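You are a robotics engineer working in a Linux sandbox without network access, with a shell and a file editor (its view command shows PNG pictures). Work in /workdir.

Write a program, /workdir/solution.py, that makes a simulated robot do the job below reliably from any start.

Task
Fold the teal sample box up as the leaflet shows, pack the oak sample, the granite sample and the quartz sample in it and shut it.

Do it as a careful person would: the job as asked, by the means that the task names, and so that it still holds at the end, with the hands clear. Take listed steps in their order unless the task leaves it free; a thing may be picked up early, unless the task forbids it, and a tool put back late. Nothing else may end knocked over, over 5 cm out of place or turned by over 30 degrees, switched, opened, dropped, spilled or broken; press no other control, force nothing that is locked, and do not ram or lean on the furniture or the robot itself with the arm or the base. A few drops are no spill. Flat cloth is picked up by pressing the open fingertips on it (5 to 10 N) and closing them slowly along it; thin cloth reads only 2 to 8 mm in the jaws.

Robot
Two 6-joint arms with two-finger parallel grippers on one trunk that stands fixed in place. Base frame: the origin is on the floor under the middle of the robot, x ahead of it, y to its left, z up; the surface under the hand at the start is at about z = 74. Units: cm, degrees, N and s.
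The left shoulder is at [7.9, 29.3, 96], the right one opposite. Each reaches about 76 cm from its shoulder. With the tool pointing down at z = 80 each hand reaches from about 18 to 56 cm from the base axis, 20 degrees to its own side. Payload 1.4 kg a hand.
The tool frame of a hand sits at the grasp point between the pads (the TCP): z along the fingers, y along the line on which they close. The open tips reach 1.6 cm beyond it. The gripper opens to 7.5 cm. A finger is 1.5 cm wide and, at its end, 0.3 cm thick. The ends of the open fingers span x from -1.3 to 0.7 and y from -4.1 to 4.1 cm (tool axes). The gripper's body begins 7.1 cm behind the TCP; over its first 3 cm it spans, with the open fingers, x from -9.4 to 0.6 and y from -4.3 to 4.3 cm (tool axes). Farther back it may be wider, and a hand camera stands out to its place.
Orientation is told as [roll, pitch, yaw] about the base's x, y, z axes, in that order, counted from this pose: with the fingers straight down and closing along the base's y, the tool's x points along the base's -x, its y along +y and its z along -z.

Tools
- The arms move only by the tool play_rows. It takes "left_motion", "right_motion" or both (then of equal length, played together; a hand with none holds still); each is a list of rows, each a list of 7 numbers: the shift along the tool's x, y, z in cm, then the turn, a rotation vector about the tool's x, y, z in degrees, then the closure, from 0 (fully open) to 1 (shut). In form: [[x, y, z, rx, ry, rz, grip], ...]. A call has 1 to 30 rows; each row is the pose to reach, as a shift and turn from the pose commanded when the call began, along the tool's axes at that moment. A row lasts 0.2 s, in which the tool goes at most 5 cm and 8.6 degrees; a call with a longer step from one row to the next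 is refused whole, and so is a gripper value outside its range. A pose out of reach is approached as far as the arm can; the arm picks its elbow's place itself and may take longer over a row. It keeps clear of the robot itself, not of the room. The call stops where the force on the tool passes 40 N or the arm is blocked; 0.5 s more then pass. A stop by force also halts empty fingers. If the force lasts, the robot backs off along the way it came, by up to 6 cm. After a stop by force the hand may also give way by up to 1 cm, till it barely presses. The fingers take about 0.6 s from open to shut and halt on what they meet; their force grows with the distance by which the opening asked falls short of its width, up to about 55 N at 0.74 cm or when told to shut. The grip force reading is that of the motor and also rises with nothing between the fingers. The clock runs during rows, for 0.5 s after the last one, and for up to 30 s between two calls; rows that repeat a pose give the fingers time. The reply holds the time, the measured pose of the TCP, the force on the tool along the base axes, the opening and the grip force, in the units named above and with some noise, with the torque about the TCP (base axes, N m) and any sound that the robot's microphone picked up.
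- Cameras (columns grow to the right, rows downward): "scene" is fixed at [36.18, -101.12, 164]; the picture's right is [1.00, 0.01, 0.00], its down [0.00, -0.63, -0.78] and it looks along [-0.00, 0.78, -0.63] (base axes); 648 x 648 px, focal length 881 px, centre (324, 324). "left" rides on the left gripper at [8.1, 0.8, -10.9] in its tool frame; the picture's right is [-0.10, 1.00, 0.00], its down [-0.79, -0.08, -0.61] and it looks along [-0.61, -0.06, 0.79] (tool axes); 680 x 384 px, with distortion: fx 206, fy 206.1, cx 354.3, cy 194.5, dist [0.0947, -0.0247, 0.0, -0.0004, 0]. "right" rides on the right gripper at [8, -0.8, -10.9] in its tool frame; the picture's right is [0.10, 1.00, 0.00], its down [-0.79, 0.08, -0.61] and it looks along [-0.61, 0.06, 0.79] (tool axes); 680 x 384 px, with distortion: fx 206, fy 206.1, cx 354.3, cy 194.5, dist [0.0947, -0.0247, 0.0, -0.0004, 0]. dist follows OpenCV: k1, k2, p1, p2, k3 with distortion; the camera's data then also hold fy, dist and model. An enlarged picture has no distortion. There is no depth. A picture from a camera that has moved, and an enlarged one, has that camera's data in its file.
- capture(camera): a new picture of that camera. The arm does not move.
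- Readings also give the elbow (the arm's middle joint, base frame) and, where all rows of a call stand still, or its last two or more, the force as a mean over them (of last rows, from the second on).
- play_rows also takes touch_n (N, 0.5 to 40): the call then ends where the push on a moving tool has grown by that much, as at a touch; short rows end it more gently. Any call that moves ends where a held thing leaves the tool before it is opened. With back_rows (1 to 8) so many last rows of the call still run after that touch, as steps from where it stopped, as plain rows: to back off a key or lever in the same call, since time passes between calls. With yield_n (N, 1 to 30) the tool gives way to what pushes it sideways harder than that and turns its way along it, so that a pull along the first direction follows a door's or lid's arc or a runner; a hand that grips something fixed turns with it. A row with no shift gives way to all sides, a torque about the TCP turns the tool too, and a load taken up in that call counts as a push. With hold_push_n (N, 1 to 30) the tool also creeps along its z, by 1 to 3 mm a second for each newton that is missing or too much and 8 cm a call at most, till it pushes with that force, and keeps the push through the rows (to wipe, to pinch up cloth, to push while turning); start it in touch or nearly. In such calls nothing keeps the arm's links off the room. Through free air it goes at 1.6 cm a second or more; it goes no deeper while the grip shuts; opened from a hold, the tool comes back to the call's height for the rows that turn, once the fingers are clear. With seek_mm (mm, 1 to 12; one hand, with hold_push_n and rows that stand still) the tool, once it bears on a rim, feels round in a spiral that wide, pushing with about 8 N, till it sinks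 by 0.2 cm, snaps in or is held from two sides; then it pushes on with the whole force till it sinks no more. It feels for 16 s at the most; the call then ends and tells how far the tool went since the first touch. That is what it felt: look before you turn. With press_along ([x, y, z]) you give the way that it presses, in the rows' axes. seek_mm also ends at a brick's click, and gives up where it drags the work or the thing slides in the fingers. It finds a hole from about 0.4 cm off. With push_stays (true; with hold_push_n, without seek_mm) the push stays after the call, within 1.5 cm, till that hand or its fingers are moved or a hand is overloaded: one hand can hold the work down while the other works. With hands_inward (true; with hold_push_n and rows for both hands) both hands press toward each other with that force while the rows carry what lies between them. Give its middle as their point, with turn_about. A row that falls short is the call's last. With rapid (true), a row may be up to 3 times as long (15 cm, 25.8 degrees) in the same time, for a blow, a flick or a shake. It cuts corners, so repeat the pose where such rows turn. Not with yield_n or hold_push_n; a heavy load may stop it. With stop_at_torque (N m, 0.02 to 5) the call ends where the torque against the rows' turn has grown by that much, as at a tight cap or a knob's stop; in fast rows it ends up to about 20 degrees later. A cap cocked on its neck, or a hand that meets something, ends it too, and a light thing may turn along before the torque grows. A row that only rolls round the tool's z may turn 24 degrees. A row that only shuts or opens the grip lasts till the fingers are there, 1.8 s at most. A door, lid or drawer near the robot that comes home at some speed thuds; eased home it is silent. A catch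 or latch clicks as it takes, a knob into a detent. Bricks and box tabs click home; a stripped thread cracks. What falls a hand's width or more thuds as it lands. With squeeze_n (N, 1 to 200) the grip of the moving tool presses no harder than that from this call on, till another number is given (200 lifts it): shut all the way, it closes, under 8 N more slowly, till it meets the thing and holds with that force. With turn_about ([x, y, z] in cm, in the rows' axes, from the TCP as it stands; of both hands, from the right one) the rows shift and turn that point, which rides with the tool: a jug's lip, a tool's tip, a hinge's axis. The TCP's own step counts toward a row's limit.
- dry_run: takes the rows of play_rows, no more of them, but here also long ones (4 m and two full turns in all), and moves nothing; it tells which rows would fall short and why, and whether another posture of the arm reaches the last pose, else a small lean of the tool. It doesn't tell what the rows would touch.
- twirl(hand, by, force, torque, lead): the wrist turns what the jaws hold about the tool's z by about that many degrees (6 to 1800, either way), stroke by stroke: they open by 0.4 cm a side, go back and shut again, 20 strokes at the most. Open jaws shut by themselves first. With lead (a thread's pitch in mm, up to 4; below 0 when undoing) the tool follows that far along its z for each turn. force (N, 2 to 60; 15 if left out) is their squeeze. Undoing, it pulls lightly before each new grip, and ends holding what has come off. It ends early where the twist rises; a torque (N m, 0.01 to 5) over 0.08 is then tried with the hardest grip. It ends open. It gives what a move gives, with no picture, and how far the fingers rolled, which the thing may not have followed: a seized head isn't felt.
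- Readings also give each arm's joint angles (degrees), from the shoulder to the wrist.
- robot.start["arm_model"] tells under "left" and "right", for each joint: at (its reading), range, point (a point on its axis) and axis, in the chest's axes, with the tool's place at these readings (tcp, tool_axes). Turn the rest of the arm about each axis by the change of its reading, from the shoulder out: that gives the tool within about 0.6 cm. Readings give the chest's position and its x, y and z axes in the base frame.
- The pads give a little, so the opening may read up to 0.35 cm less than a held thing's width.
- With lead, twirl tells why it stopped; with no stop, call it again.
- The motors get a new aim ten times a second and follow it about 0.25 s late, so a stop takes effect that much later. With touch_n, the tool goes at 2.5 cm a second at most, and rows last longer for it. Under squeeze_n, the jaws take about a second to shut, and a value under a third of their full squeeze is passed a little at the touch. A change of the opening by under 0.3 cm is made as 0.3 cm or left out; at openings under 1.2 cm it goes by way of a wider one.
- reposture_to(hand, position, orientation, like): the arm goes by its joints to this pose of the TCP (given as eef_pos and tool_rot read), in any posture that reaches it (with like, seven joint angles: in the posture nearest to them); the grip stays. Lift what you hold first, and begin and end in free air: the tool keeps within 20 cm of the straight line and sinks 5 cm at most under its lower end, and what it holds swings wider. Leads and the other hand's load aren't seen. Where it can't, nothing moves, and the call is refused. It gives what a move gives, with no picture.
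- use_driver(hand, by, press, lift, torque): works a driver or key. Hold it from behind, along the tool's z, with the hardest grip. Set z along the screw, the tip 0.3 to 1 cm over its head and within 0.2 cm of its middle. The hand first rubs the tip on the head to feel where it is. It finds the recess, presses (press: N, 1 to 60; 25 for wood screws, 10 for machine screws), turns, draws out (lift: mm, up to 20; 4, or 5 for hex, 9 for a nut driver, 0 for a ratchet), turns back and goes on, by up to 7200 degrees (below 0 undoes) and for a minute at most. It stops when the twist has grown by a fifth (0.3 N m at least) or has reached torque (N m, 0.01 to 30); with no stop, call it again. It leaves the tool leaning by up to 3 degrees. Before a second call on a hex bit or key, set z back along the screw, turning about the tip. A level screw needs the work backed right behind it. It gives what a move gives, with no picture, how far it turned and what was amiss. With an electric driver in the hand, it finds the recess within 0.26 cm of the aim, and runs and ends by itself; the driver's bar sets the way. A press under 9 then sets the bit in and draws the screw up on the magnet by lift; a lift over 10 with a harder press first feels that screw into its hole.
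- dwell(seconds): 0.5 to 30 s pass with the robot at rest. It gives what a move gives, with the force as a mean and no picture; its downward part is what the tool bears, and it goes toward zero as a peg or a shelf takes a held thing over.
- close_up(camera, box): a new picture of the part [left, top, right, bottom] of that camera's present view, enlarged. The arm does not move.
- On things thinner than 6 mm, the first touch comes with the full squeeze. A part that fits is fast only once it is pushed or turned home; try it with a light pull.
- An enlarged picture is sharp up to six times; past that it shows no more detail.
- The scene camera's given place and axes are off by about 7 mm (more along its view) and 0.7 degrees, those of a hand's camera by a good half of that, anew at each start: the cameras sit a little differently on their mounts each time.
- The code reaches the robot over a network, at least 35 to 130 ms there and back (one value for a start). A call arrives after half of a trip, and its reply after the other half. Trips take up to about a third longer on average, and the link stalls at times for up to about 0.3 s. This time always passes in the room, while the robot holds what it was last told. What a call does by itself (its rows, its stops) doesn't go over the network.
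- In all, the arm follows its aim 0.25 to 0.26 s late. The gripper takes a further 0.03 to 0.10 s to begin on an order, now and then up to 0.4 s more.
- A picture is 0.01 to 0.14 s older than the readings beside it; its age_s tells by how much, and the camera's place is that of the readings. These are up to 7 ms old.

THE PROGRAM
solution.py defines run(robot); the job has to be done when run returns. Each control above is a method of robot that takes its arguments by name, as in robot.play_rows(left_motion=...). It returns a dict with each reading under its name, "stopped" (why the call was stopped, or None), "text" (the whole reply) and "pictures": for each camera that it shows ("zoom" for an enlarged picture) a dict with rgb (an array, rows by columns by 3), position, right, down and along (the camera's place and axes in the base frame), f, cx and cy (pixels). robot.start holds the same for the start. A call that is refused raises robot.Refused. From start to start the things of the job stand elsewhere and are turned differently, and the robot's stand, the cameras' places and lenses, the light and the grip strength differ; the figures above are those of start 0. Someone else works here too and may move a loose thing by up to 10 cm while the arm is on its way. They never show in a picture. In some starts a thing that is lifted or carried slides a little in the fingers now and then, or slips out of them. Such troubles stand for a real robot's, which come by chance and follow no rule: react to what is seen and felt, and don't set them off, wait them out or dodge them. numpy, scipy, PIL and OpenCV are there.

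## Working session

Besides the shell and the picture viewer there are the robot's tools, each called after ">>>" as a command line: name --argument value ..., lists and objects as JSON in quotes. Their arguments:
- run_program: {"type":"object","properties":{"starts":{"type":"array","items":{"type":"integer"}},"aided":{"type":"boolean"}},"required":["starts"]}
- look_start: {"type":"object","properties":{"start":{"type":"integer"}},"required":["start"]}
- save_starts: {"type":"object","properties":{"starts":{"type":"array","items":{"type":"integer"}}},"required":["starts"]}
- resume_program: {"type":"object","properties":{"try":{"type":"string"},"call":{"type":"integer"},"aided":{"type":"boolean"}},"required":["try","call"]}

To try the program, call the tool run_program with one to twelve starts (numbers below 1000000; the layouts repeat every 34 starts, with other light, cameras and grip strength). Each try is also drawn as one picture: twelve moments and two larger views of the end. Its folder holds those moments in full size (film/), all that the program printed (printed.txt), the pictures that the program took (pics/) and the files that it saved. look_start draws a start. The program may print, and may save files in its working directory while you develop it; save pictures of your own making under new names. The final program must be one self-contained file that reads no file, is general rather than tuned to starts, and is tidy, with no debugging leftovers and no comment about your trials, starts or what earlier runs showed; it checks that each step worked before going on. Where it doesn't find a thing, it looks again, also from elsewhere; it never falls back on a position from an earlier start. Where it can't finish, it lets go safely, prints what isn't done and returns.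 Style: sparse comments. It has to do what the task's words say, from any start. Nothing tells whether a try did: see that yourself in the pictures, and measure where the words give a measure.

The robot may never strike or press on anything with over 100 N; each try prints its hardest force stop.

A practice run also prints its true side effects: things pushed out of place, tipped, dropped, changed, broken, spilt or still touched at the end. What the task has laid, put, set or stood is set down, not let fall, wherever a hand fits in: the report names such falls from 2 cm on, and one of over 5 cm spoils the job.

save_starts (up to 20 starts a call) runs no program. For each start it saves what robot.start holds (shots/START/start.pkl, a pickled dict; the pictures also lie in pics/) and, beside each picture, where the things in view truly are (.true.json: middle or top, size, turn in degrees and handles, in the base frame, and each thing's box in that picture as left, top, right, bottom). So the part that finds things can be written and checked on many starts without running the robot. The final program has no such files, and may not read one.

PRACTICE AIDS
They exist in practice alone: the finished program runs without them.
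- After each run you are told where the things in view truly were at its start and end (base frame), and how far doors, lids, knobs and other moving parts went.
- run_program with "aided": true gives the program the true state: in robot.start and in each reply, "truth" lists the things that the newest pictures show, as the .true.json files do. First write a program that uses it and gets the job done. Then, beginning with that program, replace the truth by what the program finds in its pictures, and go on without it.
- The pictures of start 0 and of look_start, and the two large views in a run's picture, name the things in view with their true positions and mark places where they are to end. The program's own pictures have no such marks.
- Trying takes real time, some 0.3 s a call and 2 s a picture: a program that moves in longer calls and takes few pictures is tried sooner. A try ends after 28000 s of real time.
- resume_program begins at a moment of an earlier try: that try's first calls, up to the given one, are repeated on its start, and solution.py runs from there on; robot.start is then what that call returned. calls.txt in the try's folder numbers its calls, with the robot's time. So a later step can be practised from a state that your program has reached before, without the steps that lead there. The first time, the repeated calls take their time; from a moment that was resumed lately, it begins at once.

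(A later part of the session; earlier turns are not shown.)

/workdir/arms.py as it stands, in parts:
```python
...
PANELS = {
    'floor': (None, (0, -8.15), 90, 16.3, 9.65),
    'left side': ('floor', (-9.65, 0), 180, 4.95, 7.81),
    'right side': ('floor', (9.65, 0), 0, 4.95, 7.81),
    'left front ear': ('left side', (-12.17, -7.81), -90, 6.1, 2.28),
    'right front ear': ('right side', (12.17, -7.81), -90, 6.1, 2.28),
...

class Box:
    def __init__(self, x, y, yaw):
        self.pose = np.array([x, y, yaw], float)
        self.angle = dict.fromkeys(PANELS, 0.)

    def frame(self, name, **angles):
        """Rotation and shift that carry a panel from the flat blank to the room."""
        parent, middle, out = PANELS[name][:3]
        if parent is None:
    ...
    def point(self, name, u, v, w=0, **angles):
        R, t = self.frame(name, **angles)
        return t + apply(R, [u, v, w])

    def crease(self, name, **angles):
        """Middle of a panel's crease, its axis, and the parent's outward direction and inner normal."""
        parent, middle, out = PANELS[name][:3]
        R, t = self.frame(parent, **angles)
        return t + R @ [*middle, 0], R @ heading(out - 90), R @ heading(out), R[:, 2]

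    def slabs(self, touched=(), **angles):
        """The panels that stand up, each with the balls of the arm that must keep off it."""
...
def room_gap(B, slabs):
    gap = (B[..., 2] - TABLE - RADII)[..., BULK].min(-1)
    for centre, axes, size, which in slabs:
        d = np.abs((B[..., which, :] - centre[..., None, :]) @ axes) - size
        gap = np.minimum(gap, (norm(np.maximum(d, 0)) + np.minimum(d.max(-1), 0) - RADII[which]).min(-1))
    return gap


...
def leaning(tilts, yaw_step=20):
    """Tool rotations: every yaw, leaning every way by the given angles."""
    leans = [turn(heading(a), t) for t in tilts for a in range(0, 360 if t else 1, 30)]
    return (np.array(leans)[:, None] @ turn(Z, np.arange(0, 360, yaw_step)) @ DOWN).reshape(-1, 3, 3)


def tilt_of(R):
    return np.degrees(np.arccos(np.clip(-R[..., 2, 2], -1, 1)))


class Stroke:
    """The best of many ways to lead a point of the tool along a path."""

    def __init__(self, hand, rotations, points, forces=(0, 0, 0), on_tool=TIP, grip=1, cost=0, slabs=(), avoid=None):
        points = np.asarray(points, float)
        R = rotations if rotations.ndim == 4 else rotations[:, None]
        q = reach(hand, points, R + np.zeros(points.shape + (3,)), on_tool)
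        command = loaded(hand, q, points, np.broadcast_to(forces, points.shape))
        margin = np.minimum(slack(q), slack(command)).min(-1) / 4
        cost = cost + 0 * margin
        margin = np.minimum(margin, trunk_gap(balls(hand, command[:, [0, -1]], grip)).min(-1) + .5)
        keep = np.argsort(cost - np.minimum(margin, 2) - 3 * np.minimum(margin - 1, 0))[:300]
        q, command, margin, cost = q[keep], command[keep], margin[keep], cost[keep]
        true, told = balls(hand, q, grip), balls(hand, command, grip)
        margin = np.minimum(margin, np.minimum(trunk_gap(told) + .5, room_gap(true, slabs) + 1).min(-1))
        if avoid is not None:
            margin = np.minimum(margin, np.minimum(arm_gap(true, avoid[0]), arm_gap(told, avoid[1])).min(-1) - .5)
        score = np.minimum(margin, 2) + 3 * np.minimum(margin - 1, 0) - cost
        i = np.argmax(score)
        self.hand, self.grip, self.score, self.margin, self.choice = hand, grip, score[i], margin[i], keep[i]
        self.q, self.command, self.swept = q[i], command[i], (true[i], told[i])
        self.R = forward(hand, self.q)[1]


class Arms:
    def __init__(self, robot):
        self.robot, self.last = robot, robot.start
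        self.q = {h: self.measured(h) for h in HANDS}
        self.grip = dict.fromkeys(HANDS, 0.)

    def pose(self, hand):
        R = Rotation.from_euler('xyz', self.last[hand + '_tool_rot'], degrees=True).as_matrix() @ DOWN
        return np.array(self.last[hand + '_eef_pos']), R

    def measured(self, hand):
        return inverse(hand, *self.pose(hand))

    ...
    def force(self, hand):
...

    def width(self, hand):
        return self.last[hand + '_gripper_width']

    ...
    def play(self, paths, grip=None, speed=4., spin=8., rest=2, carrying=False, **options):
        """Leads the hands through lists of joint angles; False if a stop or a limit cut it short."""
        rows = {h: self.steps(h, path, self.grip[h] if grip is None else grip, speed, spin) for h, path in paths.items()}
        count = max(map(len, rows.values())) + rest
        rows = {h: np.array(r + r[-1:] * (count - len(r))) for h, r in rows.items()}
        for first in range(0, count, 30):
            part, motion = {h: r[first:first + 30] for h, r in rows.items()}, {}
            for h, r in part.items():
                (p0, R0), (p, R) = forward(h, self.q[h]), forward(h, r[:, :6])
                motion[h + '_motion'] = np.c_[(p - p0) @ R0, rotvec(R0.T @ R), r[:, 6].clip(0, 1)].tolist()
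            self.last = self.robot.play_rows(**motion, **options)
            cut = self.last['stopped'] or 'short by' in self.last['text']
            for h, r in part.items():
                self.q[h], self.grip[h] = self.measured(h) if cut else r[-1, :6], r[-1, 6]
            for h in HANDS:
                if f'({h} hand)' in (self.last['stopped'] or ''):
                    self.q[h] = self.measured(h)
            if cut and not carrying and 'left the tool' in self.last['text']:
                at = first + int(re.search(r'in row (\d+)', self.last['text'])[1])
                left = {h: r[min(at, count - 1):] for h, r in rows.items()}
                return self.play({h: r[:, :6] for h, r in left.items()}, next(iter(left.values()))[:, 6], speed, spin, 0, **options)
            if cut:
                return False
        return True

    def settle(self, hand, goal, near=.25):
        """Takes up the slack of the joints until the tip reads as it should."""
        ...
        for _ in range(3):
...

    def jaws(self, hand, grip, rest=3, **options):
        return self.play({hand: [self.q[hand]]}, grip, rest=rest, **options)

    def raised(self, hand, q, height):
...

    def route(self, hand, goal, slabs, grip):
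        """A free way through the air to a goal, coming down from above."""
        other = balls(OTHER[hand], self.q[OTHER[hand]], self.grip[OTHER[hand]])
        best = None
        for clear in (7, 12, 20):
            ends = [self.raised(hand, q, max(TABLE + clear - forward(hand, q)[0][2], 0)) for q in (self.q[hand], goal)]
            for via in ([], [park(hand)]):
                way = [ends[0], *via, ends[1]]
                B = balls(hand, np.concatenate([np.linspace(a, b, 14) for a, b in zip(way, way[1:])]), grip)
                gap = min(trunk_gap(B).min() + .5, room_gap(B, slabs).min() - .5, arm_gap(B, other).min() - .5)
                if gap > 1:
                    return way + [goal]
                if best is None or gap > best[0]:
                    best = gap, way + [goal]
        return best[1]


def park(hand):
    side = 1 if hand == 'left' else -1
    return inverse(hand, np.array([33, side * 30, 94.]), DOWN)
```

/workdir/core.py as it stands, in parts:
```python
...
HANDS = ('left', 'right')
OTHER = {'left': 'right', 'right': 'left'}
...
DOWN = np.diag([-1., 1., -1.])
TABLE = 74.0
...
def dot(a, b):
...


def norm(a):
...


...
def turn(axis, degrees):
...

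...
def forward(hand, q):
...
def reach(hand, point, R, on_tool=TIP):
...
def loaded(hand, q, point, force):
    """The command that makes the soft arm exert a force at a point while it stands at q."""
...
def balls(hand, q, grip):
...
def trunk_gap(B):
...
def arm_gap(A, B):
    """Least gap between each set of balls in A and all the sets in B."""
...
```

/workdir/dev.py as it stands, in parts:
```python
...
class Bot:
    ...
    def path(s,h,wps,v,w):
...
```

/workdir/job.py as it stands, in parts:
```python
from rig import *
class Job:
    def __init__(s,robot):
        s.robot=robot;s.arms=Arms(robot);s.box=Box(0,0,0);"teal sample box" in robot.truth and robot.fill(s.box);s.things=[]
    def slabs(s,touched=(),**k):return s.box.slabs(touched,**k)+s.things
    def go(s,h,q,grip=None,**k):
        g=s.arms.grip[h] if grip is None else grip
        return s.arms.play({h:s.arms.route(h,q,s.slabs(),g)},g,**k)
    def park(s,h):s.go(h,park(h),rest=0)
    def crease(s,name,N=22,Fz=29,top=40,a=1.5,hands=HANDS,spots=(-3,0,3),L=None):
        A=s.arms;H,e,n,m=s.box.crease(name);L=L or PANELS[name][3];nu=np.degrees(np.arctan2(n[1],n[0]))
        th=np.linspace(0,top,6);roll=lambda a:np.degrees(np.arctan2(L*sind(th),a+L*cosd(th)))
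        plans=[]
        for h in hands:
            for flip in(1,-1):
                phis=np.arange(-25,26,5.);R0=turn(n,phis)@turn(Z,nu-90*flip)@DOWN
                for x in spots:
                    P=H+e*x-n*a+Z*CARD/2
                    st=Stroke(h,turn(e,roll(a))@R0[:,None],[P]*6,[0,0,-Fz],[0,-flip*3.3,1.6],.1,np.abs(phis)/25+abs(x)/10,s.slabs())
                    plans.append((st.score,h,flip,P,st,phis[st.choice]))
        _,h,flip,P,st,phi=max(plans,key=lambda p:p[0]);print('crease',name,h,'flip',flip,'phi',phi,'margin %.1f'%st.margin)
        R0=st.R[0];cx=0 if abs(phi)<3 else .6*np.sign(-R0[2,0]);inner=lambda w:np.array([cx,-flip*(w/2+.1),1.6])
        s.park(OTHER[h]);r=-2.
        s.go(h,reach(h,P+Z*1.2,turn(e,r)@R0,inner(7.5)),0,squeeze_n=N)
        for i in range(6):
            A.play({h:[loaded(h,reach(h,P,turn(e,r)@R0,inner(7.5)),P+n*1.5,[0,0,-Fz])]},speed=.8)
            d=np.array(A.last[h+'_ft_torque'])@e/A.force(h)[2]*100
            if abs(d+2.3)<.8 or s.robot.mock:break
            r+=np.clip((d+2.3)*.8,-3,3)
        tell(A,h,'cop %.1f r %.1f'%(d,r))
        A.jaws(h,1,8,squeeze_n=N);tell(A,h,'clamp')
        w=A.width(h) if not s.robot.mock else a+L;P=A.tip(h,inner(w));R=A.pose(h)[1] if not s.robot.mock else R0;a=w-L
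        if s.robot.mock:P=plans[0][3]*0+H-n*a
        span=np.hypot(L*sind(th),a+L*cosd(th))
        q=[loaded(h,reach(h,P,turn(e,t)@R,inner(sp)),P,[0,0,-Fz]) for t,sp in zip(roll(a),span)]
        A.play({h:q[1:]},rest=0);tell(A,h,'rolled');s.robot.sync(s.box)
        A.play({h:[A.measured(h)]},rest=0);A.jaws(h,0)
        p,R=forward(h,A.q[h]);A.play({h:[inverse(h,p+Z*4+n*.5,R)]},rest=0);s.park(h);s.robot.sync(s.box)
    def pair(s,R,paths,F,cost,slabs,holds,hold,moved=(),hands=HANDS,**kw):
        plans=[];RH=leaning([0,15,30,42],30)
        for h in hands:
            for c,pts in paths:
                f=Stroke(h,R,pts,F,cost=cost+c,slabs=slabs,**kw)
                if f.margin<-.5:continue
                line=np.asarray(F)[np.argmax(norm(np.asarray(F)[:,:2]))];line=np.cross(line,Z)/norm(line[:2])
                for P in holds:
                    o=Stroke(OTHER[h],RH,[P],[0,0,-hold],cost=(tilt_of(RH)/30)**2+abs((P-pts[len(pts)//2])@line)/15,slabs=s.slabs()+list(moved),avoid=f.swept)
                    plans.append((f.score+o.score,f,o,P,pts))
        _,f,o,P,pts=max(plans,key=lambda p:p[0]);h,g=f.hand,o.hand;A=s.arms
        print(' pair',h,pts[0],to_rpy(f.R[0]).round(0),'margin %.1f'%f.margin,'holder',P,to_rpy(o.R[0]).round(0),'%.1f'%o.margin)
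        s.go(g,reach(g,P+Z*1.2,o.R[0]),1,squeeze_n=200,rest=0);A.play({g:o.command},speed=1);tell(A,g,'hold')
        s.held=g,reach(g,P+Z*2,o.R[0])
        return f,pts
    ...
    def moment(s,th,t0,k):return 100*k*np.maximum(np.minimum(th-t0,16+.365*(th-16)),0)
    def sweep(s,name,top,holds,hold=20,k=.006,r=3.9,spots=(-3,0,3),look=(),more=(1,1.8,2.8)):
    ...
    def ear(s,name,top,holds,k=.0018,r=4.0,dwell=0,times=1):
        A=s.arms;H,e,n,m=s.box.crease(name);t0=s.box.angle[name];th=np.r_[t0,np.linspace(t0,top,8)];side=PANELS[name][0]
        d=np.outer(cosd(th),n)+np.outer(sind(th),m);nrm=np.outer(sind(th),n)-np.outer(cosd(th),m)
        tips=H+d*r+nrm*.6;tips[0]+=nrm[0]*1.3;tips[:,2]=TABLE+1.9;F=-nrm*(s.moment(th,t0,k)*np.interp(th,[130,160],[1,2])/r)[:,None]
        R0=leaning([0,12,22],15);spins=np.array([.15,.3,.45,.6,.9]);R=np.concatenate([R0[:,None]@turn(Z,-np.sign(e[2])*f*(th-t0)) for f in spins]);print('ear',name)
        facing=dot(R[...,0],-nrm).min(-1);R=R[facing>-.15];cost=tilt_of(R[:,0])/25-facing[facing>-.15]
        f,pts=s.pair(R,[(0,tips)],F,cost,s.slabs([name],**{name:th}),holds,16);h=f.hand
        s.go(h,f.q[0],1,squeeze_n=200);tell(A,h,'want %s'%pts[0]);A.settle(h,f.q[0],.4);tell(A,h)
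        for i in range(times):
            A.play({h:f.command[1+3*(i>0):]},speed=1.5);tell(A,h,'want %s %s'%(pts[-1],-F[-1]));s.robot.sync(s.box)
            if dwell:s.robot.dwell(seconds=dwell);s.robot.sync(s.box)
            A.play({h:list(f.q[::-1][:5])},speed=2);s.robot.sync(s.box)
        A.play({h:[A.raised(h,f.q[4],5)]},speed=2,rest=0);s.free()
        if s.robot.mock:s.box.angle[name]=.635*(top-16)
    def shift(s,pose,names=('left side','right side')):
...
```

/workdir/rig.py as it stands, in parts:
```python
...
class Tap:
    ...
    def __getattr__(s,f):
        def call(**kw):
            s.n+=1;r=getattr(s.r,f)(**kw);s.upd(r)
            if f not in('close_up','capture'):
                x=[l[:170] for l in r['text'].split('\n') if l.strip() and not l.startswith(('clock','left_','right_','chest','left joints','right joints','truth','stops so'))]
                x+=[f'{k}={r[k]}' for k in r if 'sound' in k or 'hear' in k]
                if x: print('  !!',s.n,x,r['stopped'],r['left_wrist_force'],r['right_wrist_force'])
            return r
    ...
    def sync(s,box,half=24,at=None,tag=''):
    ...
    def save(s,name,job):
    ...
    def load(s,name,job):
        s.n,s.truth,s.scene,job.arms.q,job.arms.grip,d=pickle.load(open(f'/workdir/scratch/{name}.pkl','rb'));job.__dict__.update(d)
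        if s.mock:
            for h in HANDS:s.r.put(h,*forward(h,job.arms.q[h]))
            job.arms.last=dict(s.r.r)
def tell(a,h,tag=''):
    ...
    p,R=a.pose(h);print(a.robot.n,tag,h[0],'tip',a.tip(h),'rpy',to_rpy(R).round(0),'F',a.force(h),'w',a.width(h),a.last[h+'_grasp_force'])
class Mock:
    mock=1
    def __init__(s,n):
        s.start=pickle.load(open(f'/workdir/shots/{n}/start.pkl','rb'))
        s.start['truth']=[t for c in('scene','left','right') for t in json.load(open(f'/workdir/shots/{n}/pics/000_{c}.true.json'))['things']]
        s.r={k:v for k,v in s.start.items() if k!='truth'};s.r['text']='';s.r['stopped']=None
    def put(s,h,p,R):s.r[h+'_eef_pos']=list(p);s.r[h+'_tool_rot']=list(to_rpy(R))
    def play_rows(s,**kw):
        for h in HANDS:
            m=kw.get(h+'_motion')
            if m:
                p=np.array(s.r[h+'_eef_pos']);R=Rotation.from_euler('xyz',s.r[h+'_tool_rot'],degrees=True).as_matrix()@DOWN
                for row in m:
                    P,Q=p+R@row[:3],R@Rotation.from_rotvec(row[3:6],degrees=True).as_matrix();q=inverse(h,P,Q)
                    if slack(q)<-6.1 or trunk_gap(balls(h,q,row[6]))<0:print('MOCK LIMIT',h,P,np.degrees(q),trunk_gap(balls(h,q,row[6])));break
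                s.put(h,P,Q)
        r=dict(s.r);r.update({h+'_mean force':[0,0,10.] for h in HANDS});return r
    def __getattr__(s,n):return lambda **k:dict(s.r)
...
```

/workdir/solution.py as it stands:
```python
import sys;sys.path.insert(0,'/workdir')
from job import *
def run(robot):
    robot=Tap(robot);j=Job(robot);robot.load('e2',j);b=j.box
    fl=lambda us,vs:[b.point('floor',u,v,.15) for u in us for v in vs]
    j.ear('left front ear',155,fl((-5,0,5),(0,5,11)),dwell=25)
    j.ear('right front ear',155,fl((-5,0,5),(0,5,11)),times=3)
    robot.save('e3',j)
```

View /workdir/scratch/m.png

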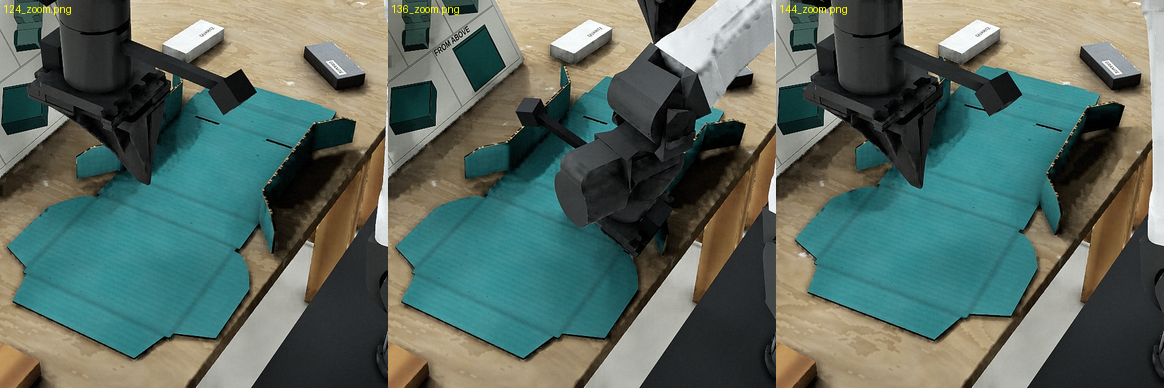

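```bash
cd /workdir
python - <<'E'
s=open('arms.py').read()
s=s.replace('''class Box:''','''class Trouble(Exception):
    pass


class Box:''')
s=s.replace('''        self.grip = dict.fromkeys(HANDS, 0.)
''','''        self.grip = dict.fromkeys(HANDS, 0.)
        self.unsure = set()
''')
s=s.replace('''            for h, r in part.items():
                self.q[h], self.grip[h] = self.measured(h) if cut else r[-1, :6], r[-1, 6]
            for h in HANDS:
                if f'({h} hand)' in (self.last['stopped'] or ''):
                    self.q[h] = self.measured(h)
''','''            for h, r in part.items():
                self.q[h], self.grip[h] = r[-1, :6], r[-1, 6]
            for h in HANDS if cut else ():
                self.unsure.add(h)
                if h in part or f'({h} hand)' in (self.last['stopped'] or ''):
                    self.q[h] = self.measured(h)
''')
s=s.replace('''    def jaws(self''','''    def anchor(self, hand):
        """Sets the commanded pose anew after a stop has left it in doubt."""
        if hand in self.unsure:
            p, R = forward(hand, self.q[hand])
            angles = Rotation.from_matrix(R @ DOWN).as_euler('xyz', degrees=True)
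            self.last = self.robot.reposture_to(hand=hand, position=p.tolist(), orientation=angles.tolist(),
                                                like=self.last[hand + '_joint angles'])
            self.unsure.remove(hand)

    def jaws(self''')
a=s.index("    def route(");b=s.index("def park(")
s=s[:a]+'''    def route(self, hand, start, goal, slabs, grip, other):
        """The least gap and the joint angles of a way through the air, coming down from above."""
        best = None
        for clear in (7, 12, 20):
            ends = [self.raised(hand, q, max(TABLE + clear - forward(hand, q)[0][2], 0)) for q in (start, goal)]
            for via in ([], [np.r_[park(hand)[:3], ends[1][3:]]], [park(hand)]):
                way = [ends[0], *via, ends[1]]
                B = balls(hand, np.concatenate([np.linspace(a, b, 14) for a, b in zip(way, way[1:])]), grip)
                down = balls(hand, np.linspace(ends[1], goal, 4), grip)
                gap = min(trunk_gap(B).min() + .5, room_gap(B, slabs).min() - .5, arm_gap(np.r_[B, down], other).min() - .5)
                if best is None or gap > best[0]:
                    best = gap, way + [goal]
                if gap > 1:
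                    return best
        return best


'''+s[b:]
open('arms.py','w').write(s)
s=open('job.py').read()
a=s.index("    def go(");b=s.index("    def crease(")
s=s[:a]+'''    def go(s,h,q,grip=None,**k):
        A=s.arms;g=A.grip[h] if grip is None else grip;o=OTHER[h]
        gap,way=A.route(h,A.q[h],q,s.slabs(),g,balls(o,np.array([A.q[o],A.measured(o)]),A.grip[o]))
        if gap<.5:print('  route gap %.1f'%gap)
        if not A.play({h:way},g,**k):raise Trouble('the way was blocked')
    def park(s,h):
        if np.abs(s.arms.q[h]-park(h)).max()>1e-6:s.go(h,park(h),rest=0)
        s.arms.anchor(h)
'''+s[b:]
s=s.replace("                for P in holds:\n","                for P in holds:\n                    if (P[1]-pts[:,1].mean())*(1 if h=='right' else -1)<-3:continue\n")
s=s.replace("        _,f,o,P,pts=max(plans,key=lambda p:p[0]);h,g=f.hand,o.hand;A=s.arms\n","""        A=s.arms
        for _,f,o,P,pts in sorted(plans,key=lambda p:-p[0]):
            h,g=f.hand,o.hand
            if A.route(h,park(h),f.q[0],s.slabs(),1,np.r_[o.swept])[0]>.3:break
        else:raise Trouble('no plan')
""")
open('job.py','w').write(s)
s=open('rig.py').read()
s=s.replace("'truth','stops so')","'truth','stops so','hardest press')").replace("s.r['text']='';","s.r['text']='';")
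s=s.replace("job.arms.q,job.arms.grip,d=pickle","job.arms.q,job.arms.grip,d=pickle")
s=s.replace('''class Mock:''','''def adopt(robot,job,n,pose,angles,scene=2):
    robot.n=n;robot.scene=pickle.load(open(f'/workdir/shots/{scene}/start.pkl','rb'))['pictures']['scene'];job.box.pose[:]=pose;job.box.angle.update(angles);job.arms.unsure=set(HANDS)
    for h in HANDS:job.arms.grip[h]=1-job.arms.width(h)/7.5
class Mock:''')
open('rig.py','w').write(s)
E
tail -12 runs/043_start2/printed.txt | cut -c1-250; tail -5 runs/043_start2/calls.txt | cut -c1-200
```

```text
151  r tip [37.7 -6.9 74.2] rpy [ -3. -25.   4.] F [2.  1.1 0.8] w 1.4 0.8
152 edge [44.9 -4.8 78.5] l tip [44.4 -7.  78.5] rpy [14. 34. 85.] F [-0.2  1.3 23.3] w 0.0 37.8
  pic 153  [37.5  1.5  2. ] tilt 0 {'front wall': 89.7, 'wall top': 69.8, 'inner wall': 107.5}
  !! 154 ['stopped in row 5 (left hand): the arm was blocked (hand on something outside); the commanded pose is now the measured one']
154 edge [44.8 -5.3 79.2] l tip [44.3 -7.5 79.3] rpy [15. 37. 85.] F [-0.9  1.3 28.1] w 0.0 38.2
  pic 155  [37.5  1.4  2. ] tilt 0 {'right side': 89.4, 'wall top': 63.8, 'inner wall': 110.1}
  !! 156 ['stopped in row 19 (left hand): the arm was blocked (hand on something outside); the commanded pose is now the measured one']
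156 edge [44.7 -5.2 79.3] l tip [44.2 -7.4 79.3] rpy [15. 37. 86.] F [-1.6 -0.5  2.5] w 0.0 37.7
  pic 157  [37.5  1.4  2. ] tilt 0 {'right side': 90.1, 'wall top': 73.6, 'inner wall': 105.2}
CHECKPOINT d5 call 157
  pic 159  [37.5  1.4  2. ] tilt 0 {'wall top': 72.8, 'inner wall': 106.0}
  pic 163  [37.8  1.9  3. ] tilt 0 {}
159 342.4 s close_up
160 343.7 s play_rows
161 345.6 s play_rows
162 346.6 s play_rows
163 346.8 s close_up
```

```bash
cd /workdir; cat > solution.py <<'E'
import sys;sys.path.insert(0,'/workdir')
from job import *
def run(robot):
    robot=Tap(robot);j=Job(robot);b=j.box;A=j.arms
    adopt(robot,j,163,(37.8,1.9,3),{'left side':89,'right side':90,'left front ear':90,'right front ear':90,'front wall':90,'wall top':73,'inner wall':106,'left back ear':-35,'right back ear':-22})
    for h in HANDS:A.play({h:[A.raised(h,A.q[h],5)]},rest=0)
    for h in HANDS:j.park(h);tell(A,h,'park')
    robot.sync(b);robot.save('f0',j)
    h='right';H,e,n,m=b.crease('front wall');nu=np.degrees(np.arctan2(n[1],n[0]));R=turn(Z,nu+180)@DOWN
    hit=[]
    for v in(-8.4,-7.9,-7.4,-6.9,-6.4):
        P=b.point('floor',0,v,5.2);j.go(h,reach(h,P+Z,R),.4);A.settle(h,reach(h,P+Z,R),.15)
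        A.play({h:[loaded(h,reach(h,P,R),P,-Z*8)]},speed=1);tell(A,h,'v %.1f %s'%(v,P))
        if A.force(h)[2]>3:hit.append(v)
        A.play({h:[reach(h,P+Z,R)]},rest=0)
    robot.sync(b);v=np.mean(hit or [-7.5])+.1;P=b.point('floor',0,v,5.2);j.go(h,reach(h,P+Z,R),.4);A.settle(h,reach(h,P+Z,R),.15)
    for F in(10,20,30,38,44,50):
        ok=A.play({h:[loaded(h,reach(h,P,R),P,-Z*F)]},speed=.7);tell(A,h,'F %d'%F);robot.sync(b,10,H)
        if not ok:break
    A.play({h:[reach(h,P+Z*3,R)]});robot.sync(b,10,H)
E
python rig.py 2 | tail -3
```

```text
mock done 0 s
```

>>> resume_program --try "043_start2" --call 163 --aided true

```text
start 2: the program ran to its end; ended at 408 s after 46 calls; force stops 1, the hardest at 42 N; side effects: none; picture: runs/047_start2/film.png
truly, at the start (base frame, cm): teal sample box middle [38.0, 2.9, 74.1], turned 4.0 degrees; oak sample middle [39.7, 46.0, 75.0], turned 92.0 degrees; teal sample box inside top [37.9, 3.1, 74.3], turned 4.0 degrees; granite sample middle [36.8, -26.3, 75.0], turned 143.0 degrees; quartz sample middle [57.8, -21.0, 75.0], turned -96.0 degrees; teal sample box left front ear middle [26.6, -8.6, 74.1], turned to -0.0 degrees (shut 90.0, open 0.0); teal sample box left back ear middle [25.2, 12.6, 74.1], turned to 0.0 degrees (shut 90.0, open 0.0); teal sample box back wall middle [37.2, 13.5, 74.1], turned to -0.0 degrees (shut 90.0, open 0.0); teal sample box inner wall middle [39.1, -13.2, 74.1], turned to -0.0 degrees (shut 90.0, open 0.0); teal sample box wall top middle [38.9, -10.4, 74.1], turned to -0.0 degrees (shut 90.0, open 0.0); teal sample box front wall middle [38.7, -7.7, 74.1], turned to -0.0 degrees (shut 90.0, open 0.0); teal sample box left side middle [25.9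, 2.1, 74.1], turned to 0.0 degrees (shut 90.0, open 0.0); teal sample box left lid wing middle [25.4, 23.2, 74.1], turned to 0.0 degrees (shut 90.0, open 0.0); teal sample box lid middle [36.5, 23.6, 74.1], turned to 0.0 degrees (shut 90.0, open 0.0); teal sample box right back ear middle [49.3, 14.3, 74.1], turned to 0.0 degrees (shut 90.0, open 0.0); teal sample box right lid wing middle [47.6, 24.7, 74.1], turned to 0.0 degrees (shut 90.0, open 0.0)
truly, at the end (base frame, cm): teal sample box middle [37.7, 1.5, 74.2], turned 3.0 degrees; oak sample middle [39.7, 46.0, 75.0], turned 92.0 degrees; teal sample box inside top [37.7, 1.7, 74.3], turned 3.0 degrees; granite sample middle [36.8, -26.3, 75.0], turned 143.0 degrees; quartz sample middle [57.8, -21.0, 75.0], turned -96.0 degrees; teal sample box wall top middle [38.2, -6.3, 79.0], turned to 92.6 degrees (shut 90.0, open 0.0); teal sample box inner wall middle [38.2, -6.0, 76.6], turned to 86.6 degrees (shut 90.0, open 0.0); teal sample box front wall middle [38.2, -6.7, 76.6], turned to 89.4 degrees (shut 90.0, open 0.0); teal sample box right front ear middle [44.9, -5.9, 76.6], turned to 89.6 degrees (shut 90.0, open 0.0); teal sample box left side middle [28.1, 0.9, 76.6], turned to 89.7 degrees (shut 90.0, open 0.0); teal sample box right side middle [47.4, 2.1, 76.6], turned to 89.7 degrees (shut 90.0, open 0.0); teal sample box back wall middle [37.1, 12.1, 74.2], turned to -0.1 degrees (shut 90.0, open 0.0); teal sample box lid flap middle [36.0, 31.8, 74.2], turned to 0.0 degrees (shut 90.0, open 0.0); teal sample box left back ear middle [26.0, 10.9, 76.6], turned to -34.6 degrees (shut 90.0, open 0.0); teal sample box right back ear middle [47.8, 12.5, 76.6], turned to -21.8 degrees (shut 90.0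, open 0.0); teal sample box lid middle [36.5, 22.2, 74.1], turned to 0.1 degrees (shut 90.0, open 0.0)
truly, parts that move: teal sample box left front ear turns from 90 (shut) to 0 (open) degrees: -0 at the start, -0 to 90.4 on the way, 89.6 at the end; teal sample box left back ear turns from 90 (shut) to 0 (open) degrees: 0 at the start, -34.7 to 0 on the way, -34.6 at the end; teal sample box back wall turns from 90 (shut) to 0 (open) degrees: -0 at the start, -1.2 to -0 on the way, -0.1 at the end; teal sample box inner wall turns from 90 (shut) to 0 (open) degrees: -0 at the start, -0 to 123.2 on the way, 86.6 at the end; teal sample box wall top turns from 90 (shut) to 0 (open) degrees: -0 at the start, -0 to 93.9 on the way, 92.6 at the end; teal sample box front wall turns from 90 (shut) to 0 (open) degrees: -0 at the start, -0 to 90.6 on the way, 89.4 at the end; teal sample box left side turns from 90 (shut) to 0 (open) degrees: 0 at the start, 0 to 89.7 on the way, 89.7 at the end; teal sample box left lid wing turns from 90 (shut) to 0 (open) degrees: 0 at the start, 0 to 0.1 on the way, 0.1 at the end
167 park l tip [33.1 29.9 92.5] rpy [ 0. -0.  0.] F [-0.8  0.4 -0.5] w 0.0 38.2
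169 park r tip [ 32.9 -30.   92.3] rpy [-0.  0. -1.] F [-0.1 -0.2  0.4] w 6.76 0.0
  pic 170  [37.8  1.9  3. ] tilt 0 {'wall top': 72.3}
CHECKPOINT f0 call 170
173 v -8.4 [38.2 -6.5 79.4] r tip [37.9 -6.5 79.3] rpy [ 1. -0. 93.] F [ 0.4 -0.3  8.2] w 4.46 0.1
179 v -7.9 [38.2 -6.  79.4] r tip [38.1 -5.9 79.4] rpy [ 1. -0. 93.] F [0.3 0.3 9. ] w 4.46 0.1
183 v -7.4 [38.2 -5.5 79.4] r tip [37.9 -5.5 79.2] rpy [ 1. -0. 93.] F [ 0.7 -0.1  6.9] w 4.46 0.1
187 v -6.9 [38.2 -5.  79.4] r tip [37.4 -5.1 78.1] rpy [ 2.  0. 93.] F [-0.2  0.   0.3] w 4.46 0.2
191 v -6.4 [38.1 -4.5 79.4] r tip [37.5 -4.6 78. ] rpy [ 2. -0. 93.] F [ 0.2 -0.2  0.5] w 4.46 0.1
  pic 193  [37.8  1.7  3. ] tilt 0 {}
198 F 10 r tip [38.  -6.  79.3] rpy [ 1. -0. 93.] F [-0.3 -0.1  9.6] w 4.46 0.0
  pic 199  [37.8  1.7  3. ] tilt 0 {'wall top': 73.4, 'inner wall': 105.4}
  !! 200 ['heard: click, click', 'heard=click, click'] None [-0.2, 0.2, 0.3] [0.5, -0.1, 19.0]
200 F 20 r tip [37.9 -6.1 79.2] rpy [ 1. -0. 93.] F [ 0.7  0.3 19.3] w 4.46 0.1
  pic 201  [37.8  1.7  3. ] tilt 0 {'wall top': 80.5, 'inner wall': 98.6}
202 F 30 r tip [37.7 -6.1 78.9] rpy [ 1. -0. 93.] F [ 1.2 -0.1 28. ] w 4.43 0.0
  pic 203  [37.8  1.7  3. ] tilt 0 {'left front ear': 90.4, 'front wall': 90.5, 'wall top': 90.2, 'inner wall': 89.8}
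204 F 38 r tip [37.4 -6.2 78.4] rpy [ 2. -0. 93.] F [ 2.3  0.3 34.2] w 4.43 0.1
  pic 205  [37.8  1.7  3. ] tilt 0 {'wall top': 93.9, 'inner wall': 86.4}
  !! 206 ['stopped in row 4 (right hand): the force on the tool passed its limit at 42 N (the readings are from after the stop); the commanded pose is now the measured one'] stopped in row 4 (right hand): the force on the tool passed its limit at 42 N (the readings are from after the stop); the commanded pose is now the measured one [-0.5, -0.2, 0.4] [-0.1, -0.4, 0.0]
206 F 44 r tip [37.5 -6.8 79.2] rpy [ 2.  1. 93.] F [-0.1 -0.4  0. ] w 4.46 0.0
  pic 207  [37.7  1.5  3. ] tilt 0 {'left front ear': 89.6, 'front wall': 89.4, 'wall top': 92.6}
  pic 209  [37.7  1.5  3. ] tilt 0 {}
```

```bash
cd /workdir
python - <<'E'
s=open('job.py').read()
s=s.replace("class Job:","class Dry(Exception):pass\nclass Job:\n    dry=False")
s=s.replace("        else:raise Trouble('no plan')\n","        else:raise Trouble('no plan')\n        if s.dry:raise Dry(min(f.margin,o.margin),f.score+o.score,h)\n")
s=s.replace("_,h,flip,P,st,phi=max(plans,key=lambda p:p[0]);print(","_,h,flip,P,st,phi=max(plans,key=lambda p:p[0])\n        if s.dry:raise Dry(st.margin,st.score,h)\n        print(")
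s=s.replace("avoid=f.swept)\n                    plans","avoid=f.swept,keep=80)\n                    plans")
open('job.py','w').write(s)
s=open('arms.py').read()
s=s.replace("slabs=(), avoid=None):","slabs=(), avoid=None, keep=200):").replace("0))[:300]","0))[:keep]")
open('arms.py','w').write(s)
E
cat > tools/stations.py <<'E'
import sys,io,contextlib;sys.path.insert(0,'/workdir')
from job import *
j=Job(Tap(Mock(2)));j.dry=True;b=j.box
fl=lambda us,vs:[b.point('floor',u,v,.15) for u in us for v in vs]
S={'left side':90,'right side':90};E={k+' '+e+' ear':-40 for k in('left','right') for e in('front','back')}
T={**S,**E,'left front ear':90,'right front ear':90,'front wall':90,'wall top':90,'inner wall':90};U={**T,'left back ear':85,'right back ear':85}
OPS={'nfe':({**S,**E},lambda:j.ear('left front ear',155,fl((-4,4),(3,10)))),
'ffe':({**S,**E},lambda:j.ear('right front ear',155,fl((-4,4),(3,10)))),
'nbe':(T,lambda:j.ear('left back ear',155,fl((-4,4),(-3,1)))),
'fbe':(T,lambda:j.ear('right back ear',155,fl((-4,4),(-3,1)))),
'nw':({**U,'left lid wing':20},lambda:j.sweep('left lid wing',160,fl((2,6),(15,19)),spots=(-2,2),more=(1,1.3,1.8))),
'fw':({**U,'right lid wing':20},lambda:j.sweep('right lid wing',160,fl((-2,-6),(15,19)),spots=(-2,2),more=(1,1.3,1.8))),
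'fl':({**U,'lid flap':20},lambda:j.sweep('lid flap',160,fl((-4,4),(15,18)),spots=(-2,2),more=(1,1.3,1.8))),
'ns':({'left side':20},lambda:j.sweep('left side',160,fl((5,2),(-4,4)),hold=14,r=4.1,spots=(-3,3))),
'fs':({'right side':20},lambda:j.sweep('right side',160,fl((-5,-2),(-4,4)),hold=14,r=4.1,spots=(-3,3))),
'cnw':(U,lambda:j.crease('left lid wing',spots=(0,))),'cfw':(U,lambda:j.crease('right lid wing',spots=(0,))),'cfl':(U,lambda:j.crease('lid flap',spots=(0,))),
'cns':({},lambda:j.crease('left side',spots=(0,))),'cfs':({},lambda:j.crease('right side',spots=(0,))),
}
xs=eval(sys.argv[2]);ys=eval(sys.argv[3]);yaws=eval(sys.argv[4])
for op in sys.argv[1].split(','):
    print(op,'rows y, cols x',xs,'per yaw',yaws)
    for y in ys:
        line='%4d '%y
        for yaw in yaws:
            for x in xs:
                b.pose[:]=x,y,yaw;b.angle=dict.fromkeys(PANELS,0.);b.angle.update(OPS[op][0])
                try:
                    with contextlib.redirect_stdout(io.StringIO()):OPS[op][1]()
                except Dry as d:line+='%4.1f%s '%(d.args[1],d.args[2][0]) if d.args[0]>.8 else '   ~  '
                except Trouble:line+='   .  '
            line+='|'
        print(line,flush=True)
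E
(time OMP_NUM_THREADS=1 python tools/stations.py nfe,ffe,nbe,fbe,ns,fs "(34,38,42,46)" "(-10,0,10)" "(-25,0,25)") > scratch/s1.txt 2>&1 &
(time OMP_NUM_THREADS=1 python tools/stations.py nw,fw,fl,cnw,cfw,cfl "(34,38,42,46)" "(-24,-16,-8)" "(-25,0,25)") > scratch/s2.txt 2>&1; wait; cat scratch/s1.txt scratch/s2.txt
```

```text
nfe rows y, cols x (34, 38, 42, 46) per yaw (-25, 0, 25)
 -10    .     .     .     .  |   .     .     .     .  | 1.5r  1.8r  2.0r  1.8r |
   0    .     .     .     .  |   .     .     .     .  |   ~     ~   0.9r  1.3r |
  10    .     .     .     .  |   .     .     .     .  |   .     .     .     .  |
ffe rows y, cols x (34, 38, 42, 46) per yaw (-25, 0, 25)
 -10  1.6r  1.6r  1.6r  1.5r | 2.3r  2.3r  2.3r  1.7r | 3.1r  2.7r  2.6r  1.9r |
   0  0.3r  0.5r  0.9r  1.0r | 1.8r  2.1r  2.1r  1.7r | 2.4r  2.2r  1.5r    ~  |
  10    ~     ~     ~     ~  | 1.5r  1.5r  0.9r    ~  | 1.5r  0.5r    .     .  |
nbe rows y, cols x (34, 38, 42, 46) per yaw (-25, 0, 25)
 -10    .     .     .     .  |   .     .     .     .  |   ~     ~     ~     ~  |
   0    ~     ~   0.9l  1.3l |   .     .     .     .  |   ~     ~     ~     ~  |
  10  1.9l  1.9l  2.2l  2.2l |   .     .     .     .  |   ~     ~     ~     ~  |
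fbe rows y, cols x (34, 38, 42, 46) per yaw (-25, 0, 25)
 -10  2.5r  2.8r    ~  -0.3r |   ~   1.7l  0.6l    ~  |   ~     ~     ~     ~  |
   0    ~   1.0l  0.5l    ~  |-0.7l  1.6l  0.3l -0.1l |-0.3l -0.7l  0.0l    ~  |
  10  2.6l  2.2l  1.8l  1.1l |   ~   1.5l  1.6l  1.3l | 0.7l  0.8l  0.5l  0.6l |
ns rows y, cols x (34, 38, 42, 46) per yaw (-25, 0, 25)
 -10    ~   1.2l  2.8l  3.2l |   ~     ~   2.2l  2.9l |   ~   1.7r  2.4r  2.5r |
   0    ~   2.2l  2.7l  2.9l |   ~     ~   2.4l  2.6l |   ~   2.2r  2.7r  2.9r |
  10    ~   1.7l  2.4l  2.5l |   ~     ~   2.2r  2.9r |   ~   1.2r  2.8r  3.1r |
fs rows y, cols x (34, 38, 42, 46) per yaw (-25, 0, 25)
 -10  3.3r  3.0r  2.9r  1.9r | 2.9r  2.2r  1.4r    .  | 2.9l  2.7l  2.5l  1.5l |
   0  3.3r  3.3r  2.7r  2.2r | 2.7l  1.6r    .     .  | 3.3l  3.3l  2.7l  2.2l |
  10  2.9r  2.7r  2.5r  1.3r | 2.9l  2.2l  1.4l    .  | 3.3l  3.0l  2.9l  1.9l |

real	0m57.735s
user	0m52.170s
sys	0m4.300s
nw rows y, cols x (34, 38, 42, 46) per yaw (-25, 0, 25)
 -24  3.2l  3.5l  3.2l  3.0l |   ~     ~   3.1r  2.8l |   ~     ~     ~   2.4r |
 -16  3.0l  3.2l  2.9l  2.2l |   ~     ~   2.8l  2.7l |   ~     ~     ~   0.8r |
  -8  2.8l  2.9l  2.9l  2.2l |   ~     ~   2.5l  2.2l |   ~     ~     ~   0.8r |
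fw rows y, cols x (34, 38, 42, 46) per yaw (-25, 0, 25)
 -24  2.9r  2.5r    ~     .  | 3.3r  2.5r    ~     .  | 1.6l  2.5l  3.2l  3.2l |
 -16  3.1r  2.1r    .     .  | 3.2l  2.4l  1.3l    .  | 1.9l  3.2l  2.9l  3.4l |
  -8  2.2r    ~     .     .  | 3.2l  2.9l  2.4l    .  | 2.1l  3.2l  3.5l  3.4l |
fl rows y, cols x (34, 38, 42, 46) per yaw (-25, 0, 25)
 -24  3.3l  3.3l  3.1l  2.9l | 3.3l  3.3l  3.3l  3.3l | 1.4l  3.1l  3.3l  3.3l |
 -16  3.3l  3.1l  3.1l  2.9l | 3.3l  3.3l  3.3l  3.3l | 2.3l  3.1l  3.3l  3.3l |
  -8  3.3l  3.1l  3.1l  3.1l | 3.3l  3.3l  3.3l  3.1l | 2.3l  2.9l  3.3l  3.3l |
cnw rows y, cols x (34, 38, 42, 46) per yaw (-25, 0, 25)
 -24  2.0r  1.8r  1.4r  0.4r | 0.5r  2.0l  2.0r  1.6r |   ~     ~   1.6l  2.0l |
 -16  2.0l  1.4r  0.5r    ~  | 0.6l  1.8l  2.0l  1.6l |   ~     ~   1.4l  1.8l |
  -8  2.0l  2.0l    ~     ~  | 0.7l  1.8l  2.0l  2.0l |   ~   0.0l  1.2l  1.8l |
cfw rows y, cols x (34, 38, 42, 46) per yaw (-25, 0, 25)
 -24  1.6r  1.1r    ~     ~  | 2.0r  1.7r  1.1r  0.7r | 2.0l  2.0l  2.0l  2.0r |
 -16  1.1r -0.4r    ~     ~  | 2.0l  1.8l  1.4l  0.9l | 2.0l  2.0l  2.0l  2.0l |
  -8  1.3l    ~     ~     ~  | 2.0l  2.0l  2.0l  1.7l | 2.0l  2.0l  2.0l  2.0l |
cfl rows y, cols x (34, 38, 42, 46) per yaw (-25, 0, 25)
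 -24  1.6r  1.2l  1.0l    ~  | 2.0l  2.0r  1.6l  1.2l | 0.7r  1.3r  1.7r  2.0r |
 -16  2.0l  1.8l  1.4l  1.2l | 2.0l  2.0l  2.0l  1.8l | 1.0r  1.4r  2.0r  1.8l |
  -8  2.0l  2.0l  1.7l  1.4l | 2.0l  2.0l  2.0l  2.0l |   ~   0.7l  1.4l  1.9l |

real	1m12.770s
user	1m8.060s
sys	0m3.669s
```

```bash
cd /workdir; python - <<'E'
s=open('arms.py').read()
s=s.replace('''def tilt_of(R):''','''def bulge(R, toward, depth):
    """How far the lowest centimetres of the shut fingers stand out from their tip in a direction."""
    points = OUTLINE @ np.swapaxes(R, -1, -2)
    return np.where(points[..., 2] < depth, dot(points, toward[..., None, :]), 0).max(-1)


OUTLINE = np.array([[x, side * (.22 + .2 * h), -h] for h in np.arange(0, 4.4, .25) for x in (.65, -.6 - .93 * h) for side in (1, -1)])


def tilt_of(R):''')
open('arms.py','w').write(s)
s=open('job.py').read()
a=s.index("        tips=H+d*r+nrm*.6;tips[0]+=");b=s.index("        s.go(h,f.q[0],1,squeeze_n=200);tell(A,h,'want %s'%pts[0])")
s=s[:a]+'''        tips=H+d*r+nrm*.15;tips[0]+=nrm[0]*1.2;tips[:,2]=TABLE+2.2;F=-nrm*(s.moment(th,t0,k)*np.interp(th,[130,160],[1,2])/r)[:,None]
        R0=leaning([0,12,22],15);spins=np.array([0,.25,.5]);R=np.concatenate([R0[:,None]@turn(Z,-np.sign(e[2])*f*(th-t0)) for f in spins]);print('ear',name)
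        out=bulge(R,-nrm,2.6);ok=out.max(-1)<2.1;R,out=R[ok],out[ok];cost=tilt_of(R[:,0])/30+out.mean(-1)
        f,pts=s.pair(R,[(0,tips+nrm*out[...,None])],F,cost,[x for x in s.slabs() if norm(x[0]-H-d[0]*PANELS[name][3]/2)>.5],holds,16);h=f.hand
'''+s[b:]
s=s.replace("                if f.margin<-.5:continue\n","                if f.margin<-.5:continue\n                pts=f.points\n")
s=s.replace("            for c,pts in paths:\n                f=Stroke(h,R,pts,","            for c,path in paths:\n                f=Stroke(h,R,path,")
open('job.py','w').write(s)
s=open('arms.py').read()
s=s.replace("        self.R = forward(hand, self.q)[1]\n","        self.R = forward(hand, self.q)[1]\n        self.points = points[keep[i]] if points.ndim == 3 else points\n")
open('arms.py','w').write(s)
E
(OMP_NUM_THREADS=1 python tools/stations.py nfe,ffe "(34,38,42,46)" "(-10,0,10,18)" "(-25,0,25)") > scratch/s1.txt 2>&1 &
(OMP_NUM_THREADS=1 python tools/stations.py nbe,fbe "(34,38,42,46)" "(-18,-10,0,10)" "(-25,0,25)") > scratch/s2.txt 2>&1; wait; cat scratch/s1.txt scratch/s2.txt
```

```text
nfe rows y, cols x (34, 38, 42, 46) per yaw (-25, 0, 25)
 -10    ~  -0.3r  0.7r  0.5r |   ~   0.2r  0.6r  1.0r | 1.2r  1.7r  1.9r  1.9r |
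   0    ~  -0.3r  0.7r  0.8r |   ~   0.5r  0.7r  0.8r | 1.1r  1.6r  1.6r  1.7r |
  10    ~  -0.1r  0.7r  0.9r |   ~   0.5r  0.7r  0.8r | 0.6r  0.9r  1.1r  1.4r |
  18    ~  -0.8r  0.8r  0.8r |   ~   0.5r  0.7r  0.9r | 0.4r  0.7r  1.0r  1.2r |
ffe rows y, cols x (34, 38, 42, 46) per yaw (-25, 0, 25)
 -10  1.2r  1.2r  1.4r  1.2r | 1.5r  1.5r  1.3r  0.7r | 1.7r  0.9r  0.8r  0.3r |
   0  1.1r  1.1r  0.9r  1.1r | 1.5r  1.5r  0.8r  0.2r | 1.1r  0.8r  0.5r    .  |
  10  1.0r  1.0r  1.1r  0.9r | 1.0r  0.6r  0.2r    .  | 0.2r    ~     .     .  |
  18  1.0r  0.9r  0.9r  0.5r | 0.6r  0.4r    .     .  |   .     .     .     .  |
nbe rows y, cols x (34, 38, 42, 46) per yaw (-25, 0, 25)
 -18  0.4l  0.3l  1.0l  1.2l |   ~   0.5l -0.3l  0.6l |   ~     ~   0.3l -0.4l |
 -10  0.6l  1.1l  1.0l  1.6l |   ~   0.5l  0.1l  0.6l |   ~  -1.7l -0.4l -0.4l |
   0  1.2l  1.6l  1.6l  1.7l |   ~   0.5l  0.2l  0.8l |   ~     ~  -0.4l -0.6l |
  10  1.4l  1.7l  1.9l  1.9l |   ~  -0.0l  0.2l  0.3l |   ~  -1.7l -0.5l -0.7l |
fbe rows y, cols x (34, 38, 42, 46) per yaw (-25, 0, 25)
 -18  1.7r -1.0r -2.4r -1.8r |-0.0l  0.4l    .     .  |   ~   0.9l  0.9l  0.5l |
 -10  1.4r    ~     ~  -2.1r | 1.2l  0.3l -1.1l    .  |   ~   0.7l  1.0l  0.8l |
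   0  1.3l  0.8l  0.5l    .  | 1.8l  1.5l  1.0l -1.0l | 0.3l    ~     ~   1.2l |
  10  1.9l    ~   0.5l -0.6l | 1.0l  1.2l  1.5l  0.9l | 0.5l  0.8l  0.6l  0.8l |
```

```bash
cd /workdir; cat > solution.py <<'E'
import sys;sys.path.insert(0,'/workdir')
from job import *
def run(robot):
    robot=Tap(robot);j=Job(robot);b=j.box;A=j.arms
    adopt(robot,j,209,(37.7,1.5,3),{'left side':90,'right side':90,'left front ear':90,'right front ear':90,'front wall':90,'wall top':90,'inner wall':90,'left back ear':-35,'right back ear':-22})
    for h in HANDS:j.park(h)
    fl=lambda us,vs:[b.point('floor',u,v,.15) for u in us for v in vs]
    j.ear('right back ear',155,fl((-4,0,4),(-3,1)),dwell=25)
    j.shift((39,2,-25))
    robot.save('g1',j)
    j.ear('left back ear',155,fl((-4,0,4),(-3,1)),times=3)
    robot.save('g2',j)
E
python rig.py 2 | tail
```

```text
ear right back ear
 pair left [50.4 12.8 76.2] [ 0.  0. 75.] margin 1.7 holder [33.7  2.3 74.3] [-13.  -7.  91.] 3.5
shift left side left margin 5.3
ear left back ear
 pair left [30.3 16.7 76.2] [-0.  0. 90.] margin 2.0 holder [41.4 -2.4 74.3] [13. -7. 29.] 1.5
mock done 1 s
```

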